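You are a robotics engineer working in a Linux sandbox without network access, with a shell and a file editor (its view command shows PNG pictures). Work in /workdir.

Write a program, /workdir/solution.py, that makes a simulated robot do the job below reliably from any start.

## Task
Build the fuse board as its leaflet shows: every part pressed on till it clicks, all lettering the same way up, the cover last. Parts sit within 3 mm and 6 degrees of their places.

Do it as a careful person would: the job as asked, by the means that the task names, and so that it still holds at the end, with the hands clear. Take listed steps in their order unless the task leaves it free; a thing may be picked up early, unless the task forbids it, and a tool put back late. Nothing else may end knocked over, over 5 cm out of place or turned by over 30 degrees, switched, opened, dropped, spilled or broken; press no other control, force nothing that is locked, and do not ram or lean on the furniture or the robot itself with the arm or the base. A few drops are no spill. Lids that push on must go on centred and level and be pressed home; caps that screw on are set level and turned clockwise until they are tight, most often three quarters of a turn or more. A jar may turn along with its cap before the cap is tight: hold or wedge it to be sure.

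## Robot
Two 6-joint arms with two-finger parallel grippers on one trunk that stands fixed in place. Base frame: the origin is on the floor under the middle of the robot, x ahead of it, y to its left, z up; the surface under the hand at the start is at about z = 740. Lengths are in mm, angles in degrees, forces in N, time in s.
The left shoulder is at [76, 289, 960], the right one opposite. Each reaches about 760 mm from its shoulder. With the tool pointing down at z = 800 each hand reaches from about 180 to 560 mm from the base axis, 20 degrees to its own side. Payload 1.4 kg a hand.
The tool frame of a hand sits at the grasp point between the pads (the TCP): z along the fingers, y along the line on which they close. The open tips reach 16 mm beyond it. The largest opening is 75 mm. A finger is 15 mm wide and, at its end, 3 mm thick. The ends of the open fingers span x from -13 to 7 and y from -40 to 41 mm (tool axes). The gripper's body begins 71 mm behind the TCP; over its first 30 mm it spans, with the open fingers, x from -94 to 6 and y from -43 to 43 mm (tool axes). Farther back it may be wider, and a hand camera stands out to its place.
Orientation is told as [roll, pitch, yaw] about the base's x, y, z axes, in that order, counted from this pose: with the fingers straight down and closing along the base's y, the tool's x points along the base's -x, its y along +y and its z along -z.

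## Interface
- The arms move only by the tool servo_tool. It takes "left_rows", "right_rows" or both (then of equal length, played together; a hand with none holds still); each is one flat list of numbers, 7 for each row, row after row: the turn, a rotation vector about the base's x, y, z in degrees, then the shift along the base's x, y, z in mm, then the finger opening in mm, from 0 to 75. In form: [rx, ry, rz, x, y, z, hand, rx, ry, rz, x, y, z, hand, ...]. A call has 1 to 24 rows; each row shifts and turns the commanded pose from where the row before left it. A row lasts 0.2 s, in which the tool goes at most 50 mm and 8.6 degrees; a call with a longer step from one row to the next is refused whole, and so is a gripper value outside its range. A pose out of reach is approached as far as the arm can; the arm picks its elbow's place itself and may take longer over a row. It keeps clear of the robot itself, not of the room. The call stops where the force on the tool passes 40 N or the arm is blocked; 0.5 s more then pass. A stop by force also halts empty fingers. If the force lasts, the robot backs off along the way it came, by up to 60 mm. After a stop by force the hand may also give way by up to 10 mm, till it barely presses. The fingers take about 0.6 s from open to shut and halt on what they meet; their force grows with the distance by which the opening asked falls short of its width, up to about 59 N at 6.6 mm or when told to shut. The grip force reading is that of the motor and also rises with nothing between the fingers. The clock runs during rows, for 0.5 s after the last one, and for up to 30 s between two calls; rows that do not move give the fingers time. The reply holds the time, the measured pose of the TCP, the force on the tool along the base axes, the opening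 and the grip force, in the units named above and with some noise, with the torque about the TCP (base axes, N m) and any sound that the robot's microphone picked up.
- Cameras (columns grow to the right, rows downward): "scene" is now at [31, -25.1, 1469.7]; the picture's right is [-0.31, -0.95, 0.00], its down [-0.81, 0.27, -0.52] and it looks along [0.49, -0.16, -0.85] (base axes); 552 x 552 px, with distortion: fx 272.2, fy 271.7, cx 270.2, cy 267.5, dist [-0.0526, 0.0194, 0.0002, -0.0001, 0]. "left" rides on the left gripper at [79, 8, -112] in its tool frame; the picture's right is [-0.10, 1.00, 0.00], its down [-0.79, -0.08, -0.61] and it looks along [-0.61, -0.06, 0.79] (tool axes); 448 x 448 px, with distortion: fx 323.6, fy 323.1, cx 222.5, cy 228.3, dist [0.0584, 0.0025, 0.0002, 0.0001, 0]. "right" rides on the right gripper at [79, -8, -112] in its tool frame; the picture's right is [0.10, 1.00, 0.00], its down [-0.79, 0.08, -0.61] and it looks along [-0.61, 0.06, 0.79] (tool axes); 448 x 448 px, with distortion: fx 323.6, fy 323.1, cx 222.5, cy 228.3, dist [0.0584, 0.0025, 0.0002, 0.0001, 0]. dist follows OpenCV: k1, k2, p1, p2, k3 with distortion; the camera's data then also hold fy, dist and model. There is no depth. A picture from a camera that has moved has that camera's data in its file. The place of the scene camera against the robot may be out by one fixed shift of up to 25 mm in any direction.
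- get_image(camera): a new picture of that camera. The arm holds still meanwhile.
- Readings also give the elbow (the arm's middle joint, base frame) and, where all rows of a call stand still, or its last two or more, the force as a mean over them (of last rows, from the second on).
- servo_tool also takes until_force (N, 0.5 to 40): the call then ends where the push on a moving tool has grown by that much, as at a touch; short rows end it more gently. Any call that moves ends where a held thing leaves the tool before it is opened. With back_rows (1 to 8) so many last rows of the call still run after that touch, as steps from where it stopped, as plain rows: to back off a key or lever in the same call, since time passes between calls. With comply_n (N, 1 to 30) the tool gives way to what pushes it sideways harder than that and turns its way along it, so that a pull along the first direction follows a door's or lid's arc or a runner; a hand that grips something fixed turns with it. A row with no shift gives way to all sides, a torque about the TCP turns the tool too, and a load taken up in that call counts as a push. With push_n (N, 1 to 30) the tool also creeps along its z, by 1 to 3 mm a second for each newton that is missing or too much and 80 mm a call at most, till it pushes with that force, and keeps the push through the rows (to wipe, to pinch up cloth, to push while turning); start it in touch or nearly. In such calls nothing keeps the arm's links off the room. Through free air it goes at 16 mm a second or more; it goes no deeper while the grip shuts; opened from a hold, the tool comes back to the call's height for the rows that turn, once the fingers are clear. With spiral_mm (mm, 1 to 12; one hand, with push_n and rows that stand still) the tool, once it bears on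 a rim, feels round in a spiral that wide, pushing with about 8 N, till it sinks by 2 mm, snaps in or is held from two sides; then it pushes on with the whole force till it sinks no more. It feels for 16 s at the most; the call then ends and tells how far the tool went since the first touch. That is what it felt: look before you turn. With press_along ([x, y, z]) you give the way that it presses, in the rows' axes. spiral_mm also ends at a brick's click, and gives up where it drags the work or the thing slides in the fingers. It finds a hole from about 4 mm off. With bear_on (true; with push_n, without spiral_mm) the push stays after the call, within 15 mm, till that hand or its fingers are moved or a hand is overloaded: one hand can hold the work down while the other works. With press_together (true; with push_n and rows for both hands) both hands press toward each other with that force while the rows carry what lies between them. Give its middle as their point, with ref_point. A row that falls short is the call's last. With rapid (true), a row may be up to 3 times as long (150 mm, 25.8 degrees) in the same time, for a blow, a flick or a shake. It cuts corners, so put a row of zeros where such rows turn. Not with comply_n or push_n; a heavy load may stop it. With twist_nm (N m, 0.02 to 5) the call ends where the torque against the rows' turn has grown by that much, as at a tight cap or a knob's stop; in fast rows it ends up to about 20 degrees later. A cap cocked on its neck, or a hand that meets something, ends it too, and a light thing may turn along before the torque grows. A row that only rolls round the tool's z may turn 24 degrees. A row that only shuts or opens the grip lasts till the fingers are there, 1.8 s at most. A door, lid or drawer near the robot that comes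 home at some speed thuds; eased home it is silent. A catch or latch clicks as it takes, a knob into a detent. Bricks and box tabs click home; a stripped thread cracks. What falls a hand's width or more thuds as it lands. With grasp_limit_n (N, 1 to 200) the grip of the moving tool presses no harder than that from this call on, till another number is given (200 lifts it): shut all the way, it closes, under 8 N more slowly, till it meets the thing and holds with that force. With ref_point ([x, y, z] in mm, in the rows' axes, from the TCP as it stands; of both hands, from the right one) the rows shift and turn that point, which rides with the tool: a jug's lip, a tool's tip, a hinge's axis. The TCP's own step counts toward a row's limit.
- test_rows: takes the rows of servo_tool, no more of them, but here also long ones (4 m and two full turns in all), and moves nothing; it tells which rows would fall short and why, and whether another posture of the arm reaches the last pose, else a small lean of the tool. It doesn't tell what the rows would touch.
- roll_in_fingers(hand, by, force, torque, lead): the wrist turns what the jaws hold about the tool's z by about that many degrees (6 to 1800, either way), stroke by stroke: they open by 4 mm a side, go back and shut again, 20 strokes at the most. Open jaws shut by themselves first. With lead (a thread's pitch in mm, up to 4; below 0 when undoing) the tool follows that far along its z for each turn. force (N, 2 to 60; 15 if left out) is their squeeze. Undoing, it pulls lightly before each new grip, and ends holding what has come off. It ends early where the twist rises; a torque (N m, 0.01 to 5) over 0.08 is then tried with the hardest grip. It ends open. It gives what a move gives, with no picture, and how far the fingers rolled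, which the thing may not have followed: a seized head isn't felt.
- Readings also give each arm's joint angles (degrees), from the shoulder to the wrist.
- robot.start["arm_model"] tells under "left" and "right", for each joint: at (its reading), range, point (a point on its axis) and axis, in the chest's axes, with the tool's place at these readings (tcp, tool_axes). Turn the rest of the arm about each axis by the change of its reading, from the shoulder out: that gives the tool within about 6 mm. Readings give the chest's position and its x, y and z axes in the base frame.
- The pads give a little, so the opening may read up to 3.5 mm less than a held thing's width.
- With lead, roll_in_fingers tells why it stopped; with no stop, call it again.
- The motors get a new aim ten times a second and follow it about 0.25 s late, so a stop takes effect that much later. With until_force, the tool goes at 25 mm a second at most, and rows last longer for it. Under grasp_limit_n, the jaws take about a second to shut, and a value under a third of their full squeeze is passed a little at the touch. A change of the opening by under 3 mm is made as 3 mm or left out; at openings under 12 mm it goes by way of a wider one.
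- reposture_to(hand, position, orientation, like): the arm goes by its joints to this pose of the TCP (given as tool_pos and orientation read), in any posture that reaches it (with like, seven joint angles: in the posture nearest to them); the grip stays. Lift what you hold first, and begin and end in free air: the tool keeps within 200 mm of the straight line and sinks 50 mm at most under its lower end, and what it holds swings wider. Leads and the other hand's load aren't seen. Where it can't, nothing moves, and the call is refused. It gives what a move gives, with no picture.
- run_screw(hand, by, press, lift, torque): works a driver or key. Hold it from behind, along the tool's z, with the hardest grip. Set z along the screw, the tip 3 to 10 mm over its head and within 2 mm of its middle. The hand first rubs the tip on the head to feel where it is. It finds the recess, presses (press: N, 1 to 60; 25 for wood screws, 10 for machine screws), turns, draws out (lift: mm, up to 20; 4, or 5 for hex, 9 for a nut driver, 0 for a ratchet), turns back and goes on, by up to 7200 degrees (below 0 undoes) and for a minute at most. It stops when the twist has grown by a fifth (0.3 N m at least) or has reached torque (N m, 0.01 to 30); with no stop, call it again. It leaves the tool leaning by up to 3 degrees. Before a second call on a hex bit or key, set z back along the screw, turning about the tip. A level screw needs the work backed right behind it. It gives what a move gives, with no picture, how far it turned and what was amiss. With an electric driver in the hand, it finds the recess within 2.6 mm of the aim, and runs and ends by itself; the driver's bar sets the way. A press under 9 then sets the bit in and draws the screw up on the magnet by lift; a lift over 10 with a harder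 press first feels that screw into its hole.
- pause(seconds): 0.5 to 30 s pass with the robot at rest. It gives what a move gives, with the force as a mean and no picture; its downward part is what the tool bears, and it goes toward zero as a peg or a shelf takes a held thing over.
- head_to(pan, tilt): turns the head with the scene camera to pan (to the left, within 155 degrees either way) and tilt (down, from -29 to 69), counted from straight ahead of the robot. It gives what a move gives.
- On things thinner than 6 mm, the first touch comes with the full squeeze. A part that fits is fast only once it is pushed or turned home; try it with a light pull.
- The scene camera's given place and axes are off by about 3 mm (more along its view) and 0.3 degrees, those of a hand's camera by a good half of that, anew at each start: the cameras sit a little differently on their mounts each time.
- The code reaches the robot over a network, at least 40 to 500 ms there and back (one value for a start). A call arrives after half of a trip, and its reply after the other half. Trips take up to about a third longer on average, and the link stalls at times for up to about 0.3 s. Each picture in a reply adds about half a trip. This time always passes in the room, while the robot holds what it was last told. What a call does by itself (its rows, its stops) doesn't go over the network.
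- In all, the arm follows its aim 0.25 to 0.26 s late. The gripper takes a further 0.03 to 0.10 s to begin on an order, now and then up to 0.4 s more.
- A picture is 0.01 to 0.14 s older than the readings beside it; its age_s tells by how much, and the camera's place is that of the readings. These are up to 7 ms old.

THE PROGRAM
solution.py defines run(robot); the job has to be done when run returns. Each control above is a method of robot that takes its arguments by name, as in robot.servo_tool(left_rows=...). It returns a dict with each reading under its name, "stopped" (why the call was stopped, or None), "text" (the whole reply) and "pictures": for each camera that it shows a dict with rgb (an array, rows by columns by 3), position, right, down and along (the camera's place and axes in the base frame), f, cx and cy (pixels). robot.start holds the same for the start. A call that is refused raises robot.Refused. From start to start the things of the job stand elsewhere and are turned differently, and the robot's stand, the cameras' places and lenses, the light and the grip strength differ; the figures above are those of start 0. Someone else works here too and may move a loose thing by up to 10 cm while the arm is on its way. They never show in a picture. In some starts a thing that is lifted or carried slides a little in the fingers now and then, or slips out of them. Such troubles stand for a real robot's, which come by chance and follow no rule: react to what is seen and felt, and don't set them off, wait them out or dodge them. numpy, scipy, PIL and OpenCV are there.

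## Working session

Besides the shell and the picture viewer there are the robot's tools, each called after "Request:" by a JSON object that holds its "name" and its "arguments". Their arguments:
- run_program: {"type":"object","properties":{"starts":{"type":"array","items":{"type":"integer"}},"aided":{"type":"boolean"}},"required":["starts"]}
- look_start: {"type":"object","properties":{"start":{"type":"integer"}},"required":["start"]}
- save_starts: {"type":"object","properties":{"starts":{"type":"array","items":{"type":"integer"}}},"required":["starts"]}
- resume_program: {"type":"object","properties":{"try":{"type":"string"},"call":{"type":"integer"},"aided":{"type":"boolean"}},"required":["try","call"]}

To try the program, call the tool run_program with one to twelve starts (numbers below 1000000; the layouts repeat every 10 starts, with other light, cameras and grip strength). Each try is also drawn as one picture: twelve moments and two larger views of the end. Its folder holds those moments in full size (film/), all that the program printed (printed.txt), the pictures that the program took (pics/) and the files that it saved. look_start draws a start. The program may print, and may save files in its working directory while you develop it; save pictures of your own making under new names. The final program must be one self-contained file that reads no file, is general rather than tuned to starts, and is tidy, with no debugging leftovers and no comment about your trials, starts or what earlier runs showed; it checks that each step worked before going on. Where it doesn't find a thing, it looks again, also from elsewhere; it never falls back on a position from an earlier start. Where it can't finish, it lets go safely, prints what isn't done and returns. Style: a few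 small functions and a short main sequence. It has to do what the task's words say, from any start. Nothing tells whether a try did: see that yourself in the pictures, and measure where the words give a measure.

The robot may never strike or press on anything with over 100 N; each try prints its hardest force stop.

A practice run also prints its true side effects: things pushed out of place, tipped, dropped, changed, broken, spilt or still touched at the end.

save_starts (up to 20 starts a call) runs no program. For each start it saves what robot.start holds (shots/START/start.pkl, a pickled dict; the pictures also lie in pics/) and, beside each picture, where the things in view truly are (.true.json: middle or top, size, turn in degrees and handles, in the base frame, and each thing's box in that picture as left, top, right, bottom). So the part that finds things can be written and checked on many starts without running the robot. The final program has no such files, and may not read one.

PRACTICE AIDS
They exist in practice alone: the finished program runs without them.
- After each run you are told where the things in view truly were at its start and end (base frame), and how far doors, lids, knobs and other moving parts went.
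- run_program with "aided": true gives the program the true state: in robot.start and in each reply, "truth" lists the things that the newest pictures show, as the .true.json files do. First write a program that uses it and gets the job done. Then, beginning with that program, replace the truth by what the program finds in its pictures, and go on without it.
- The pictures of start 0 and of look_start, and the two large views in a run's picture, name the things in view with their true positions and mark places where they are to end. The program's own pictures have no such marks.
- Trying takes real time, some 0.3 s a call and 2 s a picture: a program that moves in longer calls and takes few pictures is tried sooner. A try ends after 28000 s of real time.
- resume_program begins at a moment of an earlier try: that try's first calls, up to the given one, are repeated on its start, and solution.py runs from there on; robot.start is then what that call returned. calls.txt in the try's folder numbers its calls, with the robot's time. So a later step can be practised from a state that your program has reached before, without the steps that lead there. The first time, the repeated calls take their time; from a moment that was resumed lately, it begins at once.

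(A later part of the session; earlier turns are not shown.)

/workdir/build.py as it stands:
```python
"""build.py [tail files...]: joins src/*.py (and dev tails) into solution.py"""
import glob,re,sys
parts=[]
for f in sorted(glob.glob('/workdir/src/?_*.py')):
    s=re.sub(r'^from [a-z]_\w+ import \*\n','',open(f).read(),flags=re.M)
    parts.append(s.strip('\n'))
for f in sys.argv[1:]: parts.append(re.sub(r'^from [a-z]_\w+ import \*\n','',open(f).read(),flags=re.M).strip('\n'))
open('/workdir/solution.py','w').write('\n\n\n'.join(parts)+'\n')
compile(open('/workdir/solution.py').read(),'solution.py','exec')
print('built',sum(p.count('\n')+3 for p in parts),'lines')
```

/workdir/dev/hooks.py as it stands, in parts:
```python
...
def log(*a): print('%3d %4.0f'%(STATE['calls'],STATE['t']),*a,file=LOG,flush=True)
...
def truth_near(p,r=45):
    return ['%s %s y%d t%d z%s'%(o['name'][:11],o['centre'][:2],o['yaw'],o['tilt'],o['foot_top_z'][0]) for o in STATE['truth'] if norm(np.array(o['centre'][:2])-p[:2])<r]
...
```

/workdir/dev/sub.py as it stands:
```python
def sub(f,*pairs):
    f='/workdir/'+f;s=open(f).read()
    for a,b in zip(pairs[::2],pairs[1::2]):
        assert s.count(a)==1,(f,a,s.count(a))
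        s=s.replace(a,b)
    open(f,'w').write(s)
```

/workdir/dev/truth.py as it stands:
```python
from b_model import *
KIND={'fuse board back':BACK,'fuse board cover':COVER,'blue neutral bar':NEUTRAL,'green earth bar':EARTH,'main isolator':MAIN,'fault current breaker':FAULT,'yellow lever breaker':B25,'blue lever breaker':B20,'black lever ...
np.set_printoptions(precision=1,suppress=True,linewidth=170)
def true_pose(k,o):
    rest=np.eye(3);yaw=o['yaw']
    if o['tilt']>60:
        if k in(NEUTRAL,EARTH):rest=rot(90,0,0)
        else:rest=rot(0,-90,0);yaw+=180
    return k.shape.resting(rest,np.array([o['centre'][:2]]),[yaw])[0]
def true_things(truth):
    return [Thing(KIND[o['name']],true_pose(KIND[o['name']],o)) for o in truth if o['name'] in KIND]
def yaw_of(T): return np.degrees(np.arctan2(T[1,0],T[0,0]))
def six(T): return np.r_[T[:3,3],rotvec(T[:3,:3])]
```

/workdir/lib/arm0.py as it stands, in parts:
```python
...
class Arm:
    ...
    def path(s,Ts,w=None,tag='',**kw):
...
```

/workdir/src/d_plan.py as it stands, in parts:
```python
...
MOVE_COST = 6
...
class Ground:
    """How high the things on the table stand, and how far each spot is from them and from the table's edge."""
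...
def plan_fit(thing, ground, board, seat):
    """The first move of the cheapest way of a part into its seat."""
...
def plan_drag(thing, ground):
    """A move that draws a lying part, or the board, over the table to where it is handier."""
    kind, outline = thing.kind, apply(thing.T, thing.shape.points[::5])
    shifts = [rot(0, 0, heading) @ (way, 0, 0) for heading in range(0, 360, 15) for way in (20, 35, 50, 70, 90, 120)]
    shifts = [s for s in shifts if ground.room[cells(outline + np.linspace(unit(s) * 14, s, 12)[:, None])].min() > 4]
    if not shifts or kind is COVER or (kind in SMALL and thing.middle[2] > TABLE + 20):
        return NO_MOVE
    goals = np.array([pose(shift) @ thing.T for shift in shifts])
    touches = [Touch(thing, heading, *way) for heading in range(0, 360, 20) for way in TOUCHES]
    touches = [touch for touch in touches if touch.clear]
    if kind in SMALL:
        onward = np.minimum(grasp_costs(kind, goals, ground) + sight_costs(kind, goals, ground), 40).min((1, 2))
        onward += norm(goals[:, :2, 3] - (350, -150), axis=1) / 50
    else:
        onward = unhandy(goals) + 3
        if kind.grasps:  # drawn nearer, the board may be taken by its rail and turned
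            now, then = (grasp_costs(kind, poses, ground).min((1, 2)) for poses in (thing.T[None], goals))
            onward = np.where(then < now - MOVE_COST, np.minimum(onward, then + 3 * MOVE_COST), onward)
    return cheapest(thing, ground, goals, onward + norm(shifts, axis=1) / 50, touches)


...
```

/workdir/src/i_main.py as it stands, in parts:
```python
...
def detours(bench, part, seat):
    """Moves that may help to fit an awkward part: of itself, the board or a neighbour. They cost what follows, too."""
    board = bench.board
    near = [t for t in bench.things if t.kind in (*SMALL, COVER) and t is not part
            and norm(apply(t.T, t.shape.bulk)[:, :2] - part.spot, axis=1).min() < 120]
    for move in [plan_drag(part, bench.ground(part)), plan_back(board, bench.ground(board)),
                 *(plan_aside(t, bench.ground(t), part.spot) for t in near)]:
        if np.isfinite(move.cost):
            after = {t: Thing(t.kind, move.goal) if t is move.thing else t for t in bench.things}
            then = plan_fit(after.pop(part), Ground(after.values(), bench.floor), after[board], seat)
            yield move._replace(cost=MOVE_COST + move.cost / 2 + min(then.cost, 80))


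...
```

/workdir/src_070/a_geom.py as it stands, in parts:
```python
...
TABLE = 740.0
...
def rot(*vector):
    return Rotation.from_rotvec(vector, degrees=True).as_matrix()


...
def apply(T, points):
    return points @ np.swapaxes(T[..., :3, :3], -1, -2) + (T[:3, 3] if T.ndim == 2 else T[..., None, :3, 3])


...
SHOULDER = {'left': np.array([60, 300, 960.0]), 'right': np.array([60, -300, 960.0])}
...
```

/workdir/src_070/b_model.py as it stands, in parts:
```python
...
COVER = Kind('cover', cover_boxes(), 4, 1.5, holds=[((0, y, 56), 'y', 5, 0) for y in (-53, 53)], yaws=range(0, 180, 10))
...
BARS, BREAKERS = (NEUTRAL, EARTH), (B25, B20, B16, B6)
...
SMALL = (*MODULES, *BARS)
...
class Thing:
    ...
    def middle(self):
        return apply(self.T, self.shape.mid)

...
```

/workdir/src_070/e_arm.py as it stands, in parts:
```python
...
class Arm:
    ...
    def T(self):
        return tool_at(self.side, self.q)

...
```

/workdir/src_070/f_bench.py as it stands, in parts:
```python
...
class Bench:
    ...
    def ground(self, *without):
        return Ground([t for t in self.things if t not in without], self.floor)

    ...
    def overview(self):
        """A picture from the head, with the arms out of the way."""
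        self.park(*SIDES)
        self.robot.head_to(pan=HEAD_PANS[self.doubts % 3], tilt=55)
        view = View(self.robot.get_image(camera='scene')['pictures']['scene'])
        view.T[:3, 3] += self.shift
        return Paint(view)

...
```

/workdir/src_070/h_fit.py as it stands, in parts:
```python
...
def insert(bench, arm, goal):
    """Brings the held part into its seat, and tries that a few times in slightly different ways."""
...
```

View /workdir/m.png

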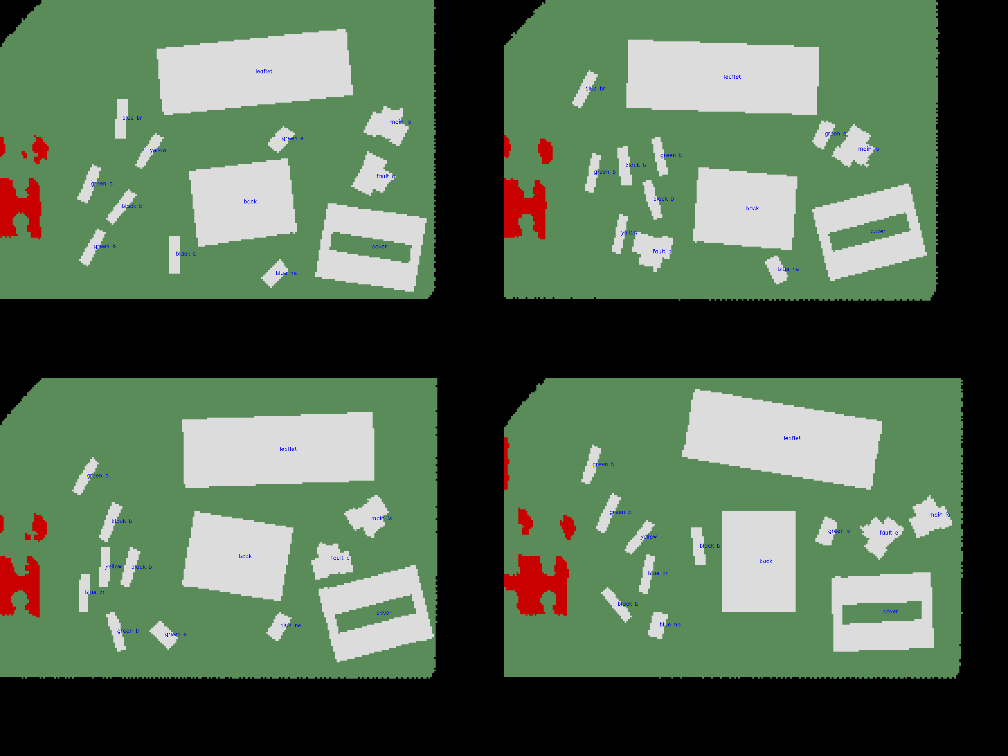

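```bash
cd /workdir && cp -r src src_074 && python3 - <<'E'
import sys;sys.path.insert(0,'dev')
from sub import sub
sub('src/d_plan.py','''    """A move that draws a lying part, or the board, over the table to where it is handier."""
    kind, outline = thing.kind, apply(thing.T, thing.shape.points[::5])
    shifts = [rot(0, 0, heading) @ (way, 0, 0) for heading in range(0, 360, 15) for way in (20, 35, 50, 70, 90, 120)]
''','''    """A move that draws a part, or the board, over the table to where it is handier."""
    kind, outline = thing.kind, apply(thing.T, thing.shape.points[::5])
    ways = [rot(0, 0, heading)[:, 0] for heading in range(0, 360, 15)]
    if kind in SMALL and thing.middle[2] > TABLE + 20:  # a standing part tips over unless it is drawn lengthwise
        ways = [sign * thing.T[:3, 1] for sign in (1, -1) if thing.T[2, 2] > .99 and not thing.perched]
    shifts = [length * way for way in ways for length in (20, 35, 50, 70, 90, 120)]
''',"    if not shifts or kind is COVER or (kind in SMALL and thing.middle[2] > TABLE + 20):","    if not shifts or kind is COVER:")
sub('src/i_main.py',"min(then.cost, 80))","min(then.cost, 130 if move.thing is board else 80))")
E
awk 'length>120' src/*.py; time python3 tplan.py 2009,2016,2017,2041, 0 99 v | grep -A0 "moves\|DRAG\|FAIL\|fault c.*\[fault\|main iso" | cut -c1-200
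```

```text
2009: 25 moves [ 468. -142.] unh 2 worst 13
--
   main iso [459. -70.]  [fault r y+52 c91] [r DRAG+120 c30] [r y-105 c19] [r y-52 c11] [r y+0 c2]
--
2016: 26 moves [ 454. -138.] 0:6>0 unh 0 worst 9
--
   green ea [ 381. -105.]  [r DRAG+70 c37] [r x+105 c27] [r x+52 c17] [l x+8 c3]
   main iso [ 475. -196.]  [r y-60 c14] [r y-8 c1]
--
   blue bre [ 449. -119.]  [l DRAG+90 c30] [l x-30 c10] [r y+0 c0]
--
2017: 26 moves [ 520. -131.] 0:13>2 unh 2 worst 5
--
   main iso [448. -59.]  [r y-60 c12] [r y+0 c0]
--
   green br [ 515. -197.]  [l DRAG+90 c29] [l x-30 c13] [r y+0 c3]
--
2041: 27 moves [ 510. -168.] 0:48>0 unh 0 worst 19
--
   main iso [391. -86.]  [r z-60 c29] [l y-60 c12] [r y+0 c0]
--
   green br [ 454. -226.]  [l DRAG+70 c34] [l x-38 c11] [r y+0 c0]
--
 moves [25, 26, 26, 27] fails 0 of 4
real	2m53.960s
user	5m11.532s
sys	0m13.824s
```

```bash
cd /workdir && cat > dev/x14.py <<'E'
# drag the farthest standing breakers
def next_move(bench,kind,seat):
    n=STATE['n']=STATE.get('n',-1)+1
    if n>=4: raise SystemExit
    done=STATE.setdefault('done',[])
    for t in sorted((t for t in bench.things if t.kind in BREAKERS and t not in done),key=lambda t:-min(norm(t.spot-S[:2]) for S in SHOULDER.values())):
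        m=plan_drag(t,bench.ground(t))
        if np.isfinite(m.cost): done.append(t);return m
    raise SystemExit
_drag=drag
def drag(bench,move):
    T0=move.thing.T;a=truth_near(move.thing.spot,25)
    try: _drag(bench,move)
    finally:
        bench.overview();log('DRAGGED',(move.goal-T0)[:2,3].round(),a,'->',[s for s in truth_near(apply(move.goal,move.thing.shape.mid),75) if s[:5]==move.thing.kind.name[:5]])
E
python3 build.py dev/truth.py dev/hooks.py dev/x14.py
```

```text
built 1865 lines
```

Request:
{"name": "run_program", "arguments": {"starts": [397,361,356,355], "aided": true}}

```text
start 397: the program ran to its end; ended at 776 s after 261 calls; force stops 1, the hardest at 40 N; side effects: none; picture: runs/075_start397/film.png
truly, at the start (base frame, mm): fuse board back middle [494.0, -150.0, 752.0], turned 1.0 degrees; blue neutral bar middle [333.0, -211.0, 746.0], turned -89.0 degrees; green earth bar middle [321.0, -3.0, 746.0], turned -167.0 degrees; main isolator middle [585.0, -462.0, 758.0], turned 102.0 degrees; fault current breaker middle [569.0, -316.0, 758.0], turned 20.0 degrees; yellow lever breaker middle [456.0, -19.0, 778.0], turned -83.0 degrees; blue lever breaker middle [558.0, 104.0, 778.0], turned -113.0 degrees; black lever breaker middle [591.0, -12.0, 778.0], turned -107.0 degrees; black lever breaker middle [418.0, 74.0, 778.0], turned -66.0 degrees; green lever breaker middle [719.0, 132.0, 778.0], turned -63.0 degrees; green lever breaker middle [517.0, 46.0, 778.0], turned -101.0 degrees; fuse board cover middle [370.0, -415.0, 771.0], turned 82.0 degrees; screw foot middle [405.0, 410.0, 766.0], turned -90.0 degrees; screw foot middle [485.0, 410.0, 766.0], turned -90.0 degrees; screw foot middle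 [405.0, 330.0, 766.0], turned -90.0 degrees; thick pine block middle [445.0, 370.0, 753.0], turned -90.0 degrees
truly, at the end (base frame, mm): fuse board back middle [494.0, -150.0, 752.0], turned 1.0 degrees; blue neutral bar middle [333.0, -211.0, 746.0], turned -89.0 degrees; green earth bar middle [321.0, -3.0, 746.0], turned -167.0 degrees; main isolator middle [585.0, -462.0, 758.0], turned 102.0 degrees; fault current breaker middle [569.0, -316.0, 758.0], turned 20.0 degrees; yellow lever breaker middle [451.0, -26.0, 778.0], turned -94.0 degrees; blue lever breaker middle [528.0, 68.0, 749.0], turned 57.0 degrees; black lever breaker middle [607.0, -13.0, 778.0], turned -107.0 degrees; black lever breaker middle [418.0, 74.0, 778.0], turned -66.0 degrees; green lever breaker middle [729.0, 132.0, 778.0], turned -63.0 degrees; green lever breaker middle [508.0, 5.0, 770.0], turned -103.0 degrees; fuse board cover middle [370.0, -415.0, 771.0], turned 82.0 degrees; fuse board leaflet middle [787.0, -229.0, 873.0], turned -83.0 degrees
the fingers slid off the green breaker
the green breaker is not as expected
the left arm stopped in row 14 (left hand): the force on the tool passed its limit at 40 N (the readings are from after the stop); the commanded pose is now the measured one
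the left arm is off its way
calls 261 t 775.3 cpu 74

start 361: the program ran to its end; ended at 310 s after 137 calls; force stops 0; side effects: none; picture: runs/075_start361/film.png
truly, at the start (base frame, mm): fuse board back middle [473.0, -194.0, 752.0], turned -92.0 degrees; blue neutral bar middle [498.0, -413.0, 746.0], turned 82.0 degrees; green earth bar middle [554.0, 128.0, 746.0], turned 30.0 degrees; main isolator middle [630.0, -574.0, 758.0], turned 95.0 degrees; fault current breaker middle [590.0, -383.0, 758.0], turned 140.0 degrees; yellow lever breaker middle [361.0, 28.0, 778.0], turned -103.0 degrees; blue lever breaker middle [501.0, 53.0, 778.0], turned -99.0 degrees; black lever breaker middle [606.0, -44.0, 778.0], turned -73.0 degrees; black lever breaker middle [466.0, -6.0, 778.0], turned -79.0 degrees; green lever breaker middle [691.0, 60.0, 778.0], turned -64.0 degrees; green lever breaker middle [340.0, 114.0, 778.0], turned -104.0 degrees; fuse board cover middle [364.0, -456.0, 771.0], turned -75.0 degrees; screw foot middle [405.0, 360.0, 766.0], turned -90.0 degrees; screw foot middle [405.0, 280.0, 766.0], turned -90.0 degrees; screw foot middle [485.0, 360.0, 766.0], turned -90.0 degrees; thick pine block middle [445.0, 320.0, 753.0], turned -90.0 degrees
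truly, at the end (base frame, mm): fuse board back middle [473.0, -194.0, 752.0], turned -92.0 degrees; blue neutral bar middle [498.0, -413.0, 746.0], turned 82.0 degrees; green earth bar middle [554.0, 128.0, 746.0], turned 30.0 degrees; main isolator middle [630.0, -574.0, 758.0], turned 95.0 degrees; fault current breaker middle [590.0, -383.0, 758.0], turned 140.0 degrees; yellow lever breaker middle [381.0, 23.0, 778.0], turned -103.0 degrees; blue lever breaker middle [492.0, 55.0, 778.0], turned -99.0 degrees; black lever breaker middle [574.0, -56.0, 778.0], turned -73.0 degrees; black lever breaker middle [466.0, -6.0, 778.0], turned -79.0 degrees; green lever breaker middle [691.0, 60.0, 778.0], turned -64.0 degrees; green lever breaker middle [340.0, 114.0, 778.0], turned -104.0 degrees; fuse board cover middle [364.0, -456.0, 771.0], turned -75.0 degrees; screw foot middle [405.0, 360.0, 766.0], turned -90.0 degrees; screw foot middle [405.0, 280.0, 766.0], turned -90.0 degrees; screw foot middle [485.0, 360.0, 766.0], turned -90.0 degrees; thick pine block middle [445.0, 320.0, 753.0], turned -90.0 degrees
the right arm does not reach there
calls 137 t 309.8 cpu 26

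start 356: the program ran to its end; ended at 291 s after 131 calls; force stops 0; side effects: none; picture: runs/075_start356/film.png
truly, at the start (base frame, mm): fuse board back middle [512.0, -153.0, 752.0], turned -94.0 degrees; blue neutral bar middle [313.0, -216.0, 746.0], turned -146.0 degrees; green earth bar middle [348.0, -103.0, 746.0], turned -32.0 degrees; main isolator middle [597.0, -469.0, 758.0], turned -47.0 degrees; fault current breaker middle [609.0, -326.0, 758.0], turned -178.0 degrees; yellow lever breaker middle [355.0, 86.0, 778.0], turned -70.0 degrees; blue lever breaker middle [539.0, 102.0, 778.0], turned -70.0 degrees; black lever breaker middle [572.0, 36.0, 778.0], turned -81.0 degrees; black lever breaker middle [411.0, 9.0, 778.0], turned -91.0 degrees; green lever breaker middle [654.0, 179.0, 778.0], turned -89.0 degrees; green lever breaker middle [557.0, 176.0, 778.0], turned -53.0 degrees; fuse board cover middle [391.0, -425.0, 771.0], turned -81.0 degrees; screw foot middle [405.0, 330.0, 766.0], turned -90.0 degrees; screw foot middle [485.0, 330.0, 766.0], turned -90.0 degrees; thick pine block middle [445.0, 370.0, 753.0], turned -90.0 degrees; screw foot middle [405.0, 410.0, 766.0], turned -90.0 degrees
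truly, at the end (base frame, mm): fuse board back middle [512.0, -153.0, 752.0], turned -94.0 degrees; blue neutral bar middle [313.0, -216.0, 746.0], turned -146.0 degrees; green earth bar middle [348.0, -103.0, 746.0], turned -32.0 degrees; main isolator middle [597.0, -469.0, 758.0], turned -47.0 degrees; fault current breaker middle [609.0, -326.0, 758.0], turned -178.0 degrees; yellow lever breaker middle [355.0, 86.0, 778.0], turned -70.0 degrees; blue lever breaker middle [528.0, 99.0, 778.0], turned -70.0 degrees; black lever breaker middle [575.0, 32.0, 778.0], turned -82.0 degrees; black lever breaker middle [411.0, 9.0, 778.0], turned -91.0 degrees; green lever breaker middle [678.0, 175.0, 778.0], turned -90.0 degrees; green lever breaker middle [510.0, 140.0, 778.0], turned -53.0 degrees; fuse board cover middle [391.0, -425.0, 771.0], turned -81.0 degrees; screw foot middle [405.0, 410.0, 766.0], turned -90.0 degrees; screw foot middle [405.0, 330.0, 766.0], turned -90.0 degrees; thick pine block middle [445.0, 370.0, 753.0], turned -90.0 degrees; screw foot middle [485.0, 410.0, 766.0], turned -90.0 degrees
the fingers slid off the black breaker
calls 131 t 290.5 cpu 26

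start 355: the program ran to its end; ended at 269 s after 116 calls; force stops 0; side effects: none; picture: runs/075_start355/film.png
truly, at the start (base frame, mm): fuse board back middle [470.0, -163.0, 752.0], turned 77.0 degrees; blue neutral bar middle [281.0, 12.0, 746.0], turned -88.0 degrees; green earth bar middle [255.0, -134.0, 746.0], turned -126.0 degrees; fault current breaker middle [265.0, -255.0, 758.0], turned -116.0 degrees; yellow lever breaker middle [341.0, 105.0, 778.0], turned -105.0 degrees; blue lever breaker middle [499.0, 92.0, 778.0], turned -92.0 degrees; black lever breaker middle [538.0, 9.0, 778.0], turned -63.0 degrees; black lever breaker middle [407.0, 18.0, 778.0], turned -90.0 degrees; green lever breaker middle [547.0, 200.0, 778.0], turned -121.0 degrees; green lever breaker middle [364.0, 205.0, 778.0], turned -72.0 degrees; fuse board cover middle [325.0, -422.0, 771.0], turned -90.0 degrees; screw foot middle [355.0, 410.0, 766.0], turned -90.0 degrees; screw foot middle [355.0, 330.0, 766.0], turned -90.0 degrees; screw foot middle [435.0, 410.0, 766.0], turned -90.0 degrees; thick pine block middle [395.0, 370.0, 753.0], turned -90.0 degrees; screw foot middle [435.0, 330.0, 766.0], turned -90.0 degrees
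truly, at the end (base frame, mm): fuse board back middle [470.0, -163.0, 752.0], turned 77.0 degrees; blue neutral bar middle [281.0, 12.0, 746.0], turned -88.0 degrees; green earth bar middle [255.0, -134.0, 746.0], turned -126.0 degrees; main isolator middle [670.0, -446.0, 758.0], turned 136.0 degrees; fault current breaker middle [265.0, -255.0, 758.0], turned -116.0 degrees; yellow lever breaker middle [341.0, 105.0, 778.0], turned -105.0 degrees; blue lever breaker middle [489.0, 94.0, 778.0], turned -91.0 degrees; black lever breaker middle [551.0, 15.0, 778.0], turned -63.0 degrees; black lever breaker middle [397.0, 18.0, 778.0], turned -90.0 degrees; green lever breaker middle [534.0, 208.0, 778.0], turned -121.0 degrees; green lever breaker middle [364.0, 205.0, 778.0], turned -72.0 degrees; fuse board cover middle [325.0, -422.0, 771.0], turned -90.0 degrees; screw foot middle [355.0, 410.0, 766.0], turned -90.0 degrees; screw foot middle [355.0, 330.0, 766.0], turned -90.0 degrees; screw foot middle [435.0, 410.0, 766.0], turned -90.0 degrees; thick pine block middle [395.0, 370.0, 753.0], turned -90.0 degrees
the fingers slid off the black breaker
the left arm does not reach there
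the left arm does not reach there
calls 116 t 268.3 cpu 26
```

```bash
cd /workdir && for r in runs/075_*; do echo == $r; grep "PICK\|DRAGGED\|TROUBLE" $r/log.txt | sed 's/  */ /g; s/ lever//g; s/\.0//g' | cut -c1-150; done
```

```text
== runs/075_start355
 43 125 PICK black breaker [538.2 6.8] right DRAG [-17.8 -9.2] lean 30 cost 7
 55 152 DRAGGED [-18. -9.] ['black [538, 9] y-63 t0 z740'] -> ['black [551, 15] y-63 t0 z740']
 55 152 TROUBLE the fingers slid off the black breaker
 60 159 PICK green breaker [544.4 197.6] left DRAG [-17.2 10.1] lean 20 cost 9
 75 189 DRAGGED [-17. 10.] ['green [547, 200] y-121 t0 z740'] -> ['green [534, 208] y-121 t0 z740']
 77 192 TROUBLE the left arm does not reach there
 79 193 PICK blue breaker [496.9 91.9] left DRAG [-20. 0.7] lean 10 cost 6
 92 223 DRAGGED [-20. 1.] ['blue [499, 92] y-92 t0 z740'] -> ['blue [489, 94] y-91 t0 z740']
 94 227 TROUBLE the left arm does not reach there
 96 228 PICK black breaker [410.2 19.9] right DRAG [-20. -0.1] lean 10 cost 4
111 262 DRAGGED [-20. -0.] ['black [407, 18] y-90 t0 z740'] -> ['black [397, 18] y-90 t0 z740']
116 268 TROUBLE calls 116 t 268.3 cpu 26
== runs/075_start356
 53 149 PICK green breaker [648. 179.5] left DRAG [20. 0.8] lean 40 cost 15
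 70 180 DRAGGED [20. 1.] ['green [654, 179] y-89 t0 z740'] -> ['green [678, 175] y-90 t0 z740']
 75 187 PICK black breaker [568.7 37.7] left DRAG [-69.2 -10.3] lean 30 cost 8
 90 216 DRAGGED [-69. -10.] ['black [572, 36] y-81 t0 z740'] -> []
 90 216 TROUBLE the fingers slid off the black breaker
 95 222 PICK blue breaker [534.8 102. ] left DRAG [-18.7 -7.2] lean 20 cost 7
108 250 DRAGGED [-19. -7.] ['blue [539, 102] y-70 t0 z740'] -> ['blue [528, 99] y-70 t0 z740']
113 256 PICK green breaker [551.9 174.4] left DRAG [-55.7 -42.5] lean 20 cost 8
126 284 DRAGGED [-56. -42.] ['green [557, 176] y-53 t0 z740'] -> ['green [510, 140] y-53 t0 z740']
131 290 TROUBLE calls 131 t 290.5 cpu 26
== runs/075_start361
 62 177 PICK black breaker [600.6 -49.4] right DRAG [-33.6 -9.7] lean 30 cost 9
 75 204 DRAGGED [-34. -10.] ['black [606, -44] y-73 t0 z740'] -> ['black [574, -56] y-73 t0 z740']
 77 206 TROUBLE the right arm does not reach there
 79 207 PICK blue breaker [499. 52.5] left DRAG [-19.8 3. ] lean 20 cost 6
 92 234 DRAGGED [-20. 3.] ['blue [501, 53] y-99 t0 z740'] -> ['blue [492, 55] y-99 t0 z740']
 97 240 PICK black breaker [467.6 -8.4] right DRAG [-19.7 -3.6] lean 20 cost 5
112 269 DRAGGED [-20. -4.] ['black [466, -6] y-79 t0 z740'] -> ['black [466, -6] y-79 t0 z740']
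117 275 PICK yellow breaker [361.1 27.7] left DRAG [19.4 -4.8] lean 0 cost 4
132 304 DRAGGED [19. -5.] ['yellow leve [361, 28] y-103 t0 z740'] -> ['yellow leve [381, 23] y-103 t0 z740']
137 310 TROUBLE calls 137 t 309.8 cpu 26
== runs/075_start397
 51 157 PICK green breaker [724.5 133.5] left DRAG [-106.2 -55.9] lean 44 cost 29
 64 187 DRAGGED [-106. -56.] ['green [719, 132] y-63 t0 z740'] -> []
 64 187 TROUBLE the fingers slid off the green breaker
 69 194 PICK black breaker [592.6 -10.5] right DRAG [19.1 -6.1] lean 40 cost 12
 82 226 DRAGGED [19. -6.] ['black [591, -12] y-107 t0 z740'] -> ['black [607, -13] y-107 t0 z740']
 87 234 PICK green breaker [518.1 8.6] left DRAG [-118.3 20.2] lean 20 cost 7
 95 254 DRAGGED [-118. 20.] ['green [508, 5] y-102 t51 z740'] -> []
 95 254 TROUBLE the green breaker is not as expected
125 352 TROUBLE the left arm stopped in row 14 (left hand): the force on the tool passed its limit at 40 N (the readings are from after the stop); the
176 524 PICK yellow breaker [455.8 -24.5] right DRAG [-19.9 -2.3] lean 10 cost 4
192 565 DRAGGED [-20. -2.] ['yellow leve [453, -26] y-93 t0 z740'] -> ['yellow leve [451, -26] y-94 t0 z740']
217 638 TROUBLE the left arm is off its way
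261 775 TROUBLE calls 261 t 775.3 cpu 74
```

```bash
cd /workdir && cp src_074/d_plan.py src/d_plan.py && cp src_074/i_main.py src/i_main.py && python3 - <<'E'
import sys;sys.path.insert(0,'dev')
from sub import sub
sub('src/i_main.py',"""            then = plan_fit(after.pop(part), Ground(after.values(), bench.floor), after[board], seat)
            yield move._replace(cost=MOVE_COST + move.cost / 2 + min(then.cost, 80))
""","""            then = plan_fit(after.pop(part), Ground(after.values(), bench.floor), after[board], seat).cost
            yield move._replace(cost=MOVE_COST + move.cost / 2 + (then if move.thing is board else min(then, 80)))
""")
E
awk 'length>120' src/*.py; diff -r -x __pycache__ src src_070; time python3 tplan.py 2009,2017,109,1017, 0 | cut -c1-200
```

```text
diff -r -x __pycache__ src/d_plan.py src_070/d_plan.py
94c94
<         strain = (lean[p, g] / 35) ** 2 + np.interp(free, (4, 11, 15, 20), (11, 1.1, .3, 0))
---
>         strain = (lean[p, g] / 35) ** 2 + np.maximum(0, 1 - free / 20) ** 2 * 5
215,217d214
<         if kind.grasps:  # drawn nearer, the board may be taken by its rail and turned
<             now, then = (grasp_costs(kind, poses, ground).min((1, 2)) for poses in (thing.T[None], goals))
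<             onward = np.where(then < now - MOVE_COST, np.minimum(onward, then + 3 * MOVE_COST), onward)
diff -r -x __pycache__ src/i_main.py src_070/i_main.py
4c4
< MOVES_PER_PART, CLOSING_TRIES = 20, 5
---
> MOVES_PER_PART, CLOSING_TRIES = 14, 5
17,18c17,18
<             then = plan_fit(after.pop(part), Ground(after.values(), bench.floor), after[board], seat).cost
<             yield move._replace(cost=MOVE_COST + move.cost / 2 + (then if move.thing is board else min(then, 80)))
---
>             then = plan_fit(after.pop(part), Ground(after.values(), bench.floor), after[board], seat)
>             yield move._replace(cost=MOVE_COST + move.cost / 2 + min(then.cost, 80))
2009: 25 moves [ 468. -142.] unh 2 worst 13
2017: 23 moves [ 520. -131.] 0:13>2 unh 2 worst 7
   green br [700. 207.] FAIL NONE
109: 24 moves [ 539. -192.] 0:65>60 0:60>3 unh 3 worst 6
1017: 25 moves [ 536. -119.] 0:51>43 0:43>0 unh 0 worst 13
 moves [25, 23, 24, 25] fails 1 of 4
real	2m12.341s
user	3m58.065s
sys	0m9.700s
```

```bash
cd /workdir && python3 build.py && cp -r src src_076 && cp solution.py solution_076.py && grep -c "open(\|pickle\|truth\|log(" solution.py; grep -n "open(\|pickle\|truth\|log(" solution.py
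```

```text
built 1686 lines
1
421:        r, g, b = cv2.split(np.log(np.float32(rgb) + 10))
```

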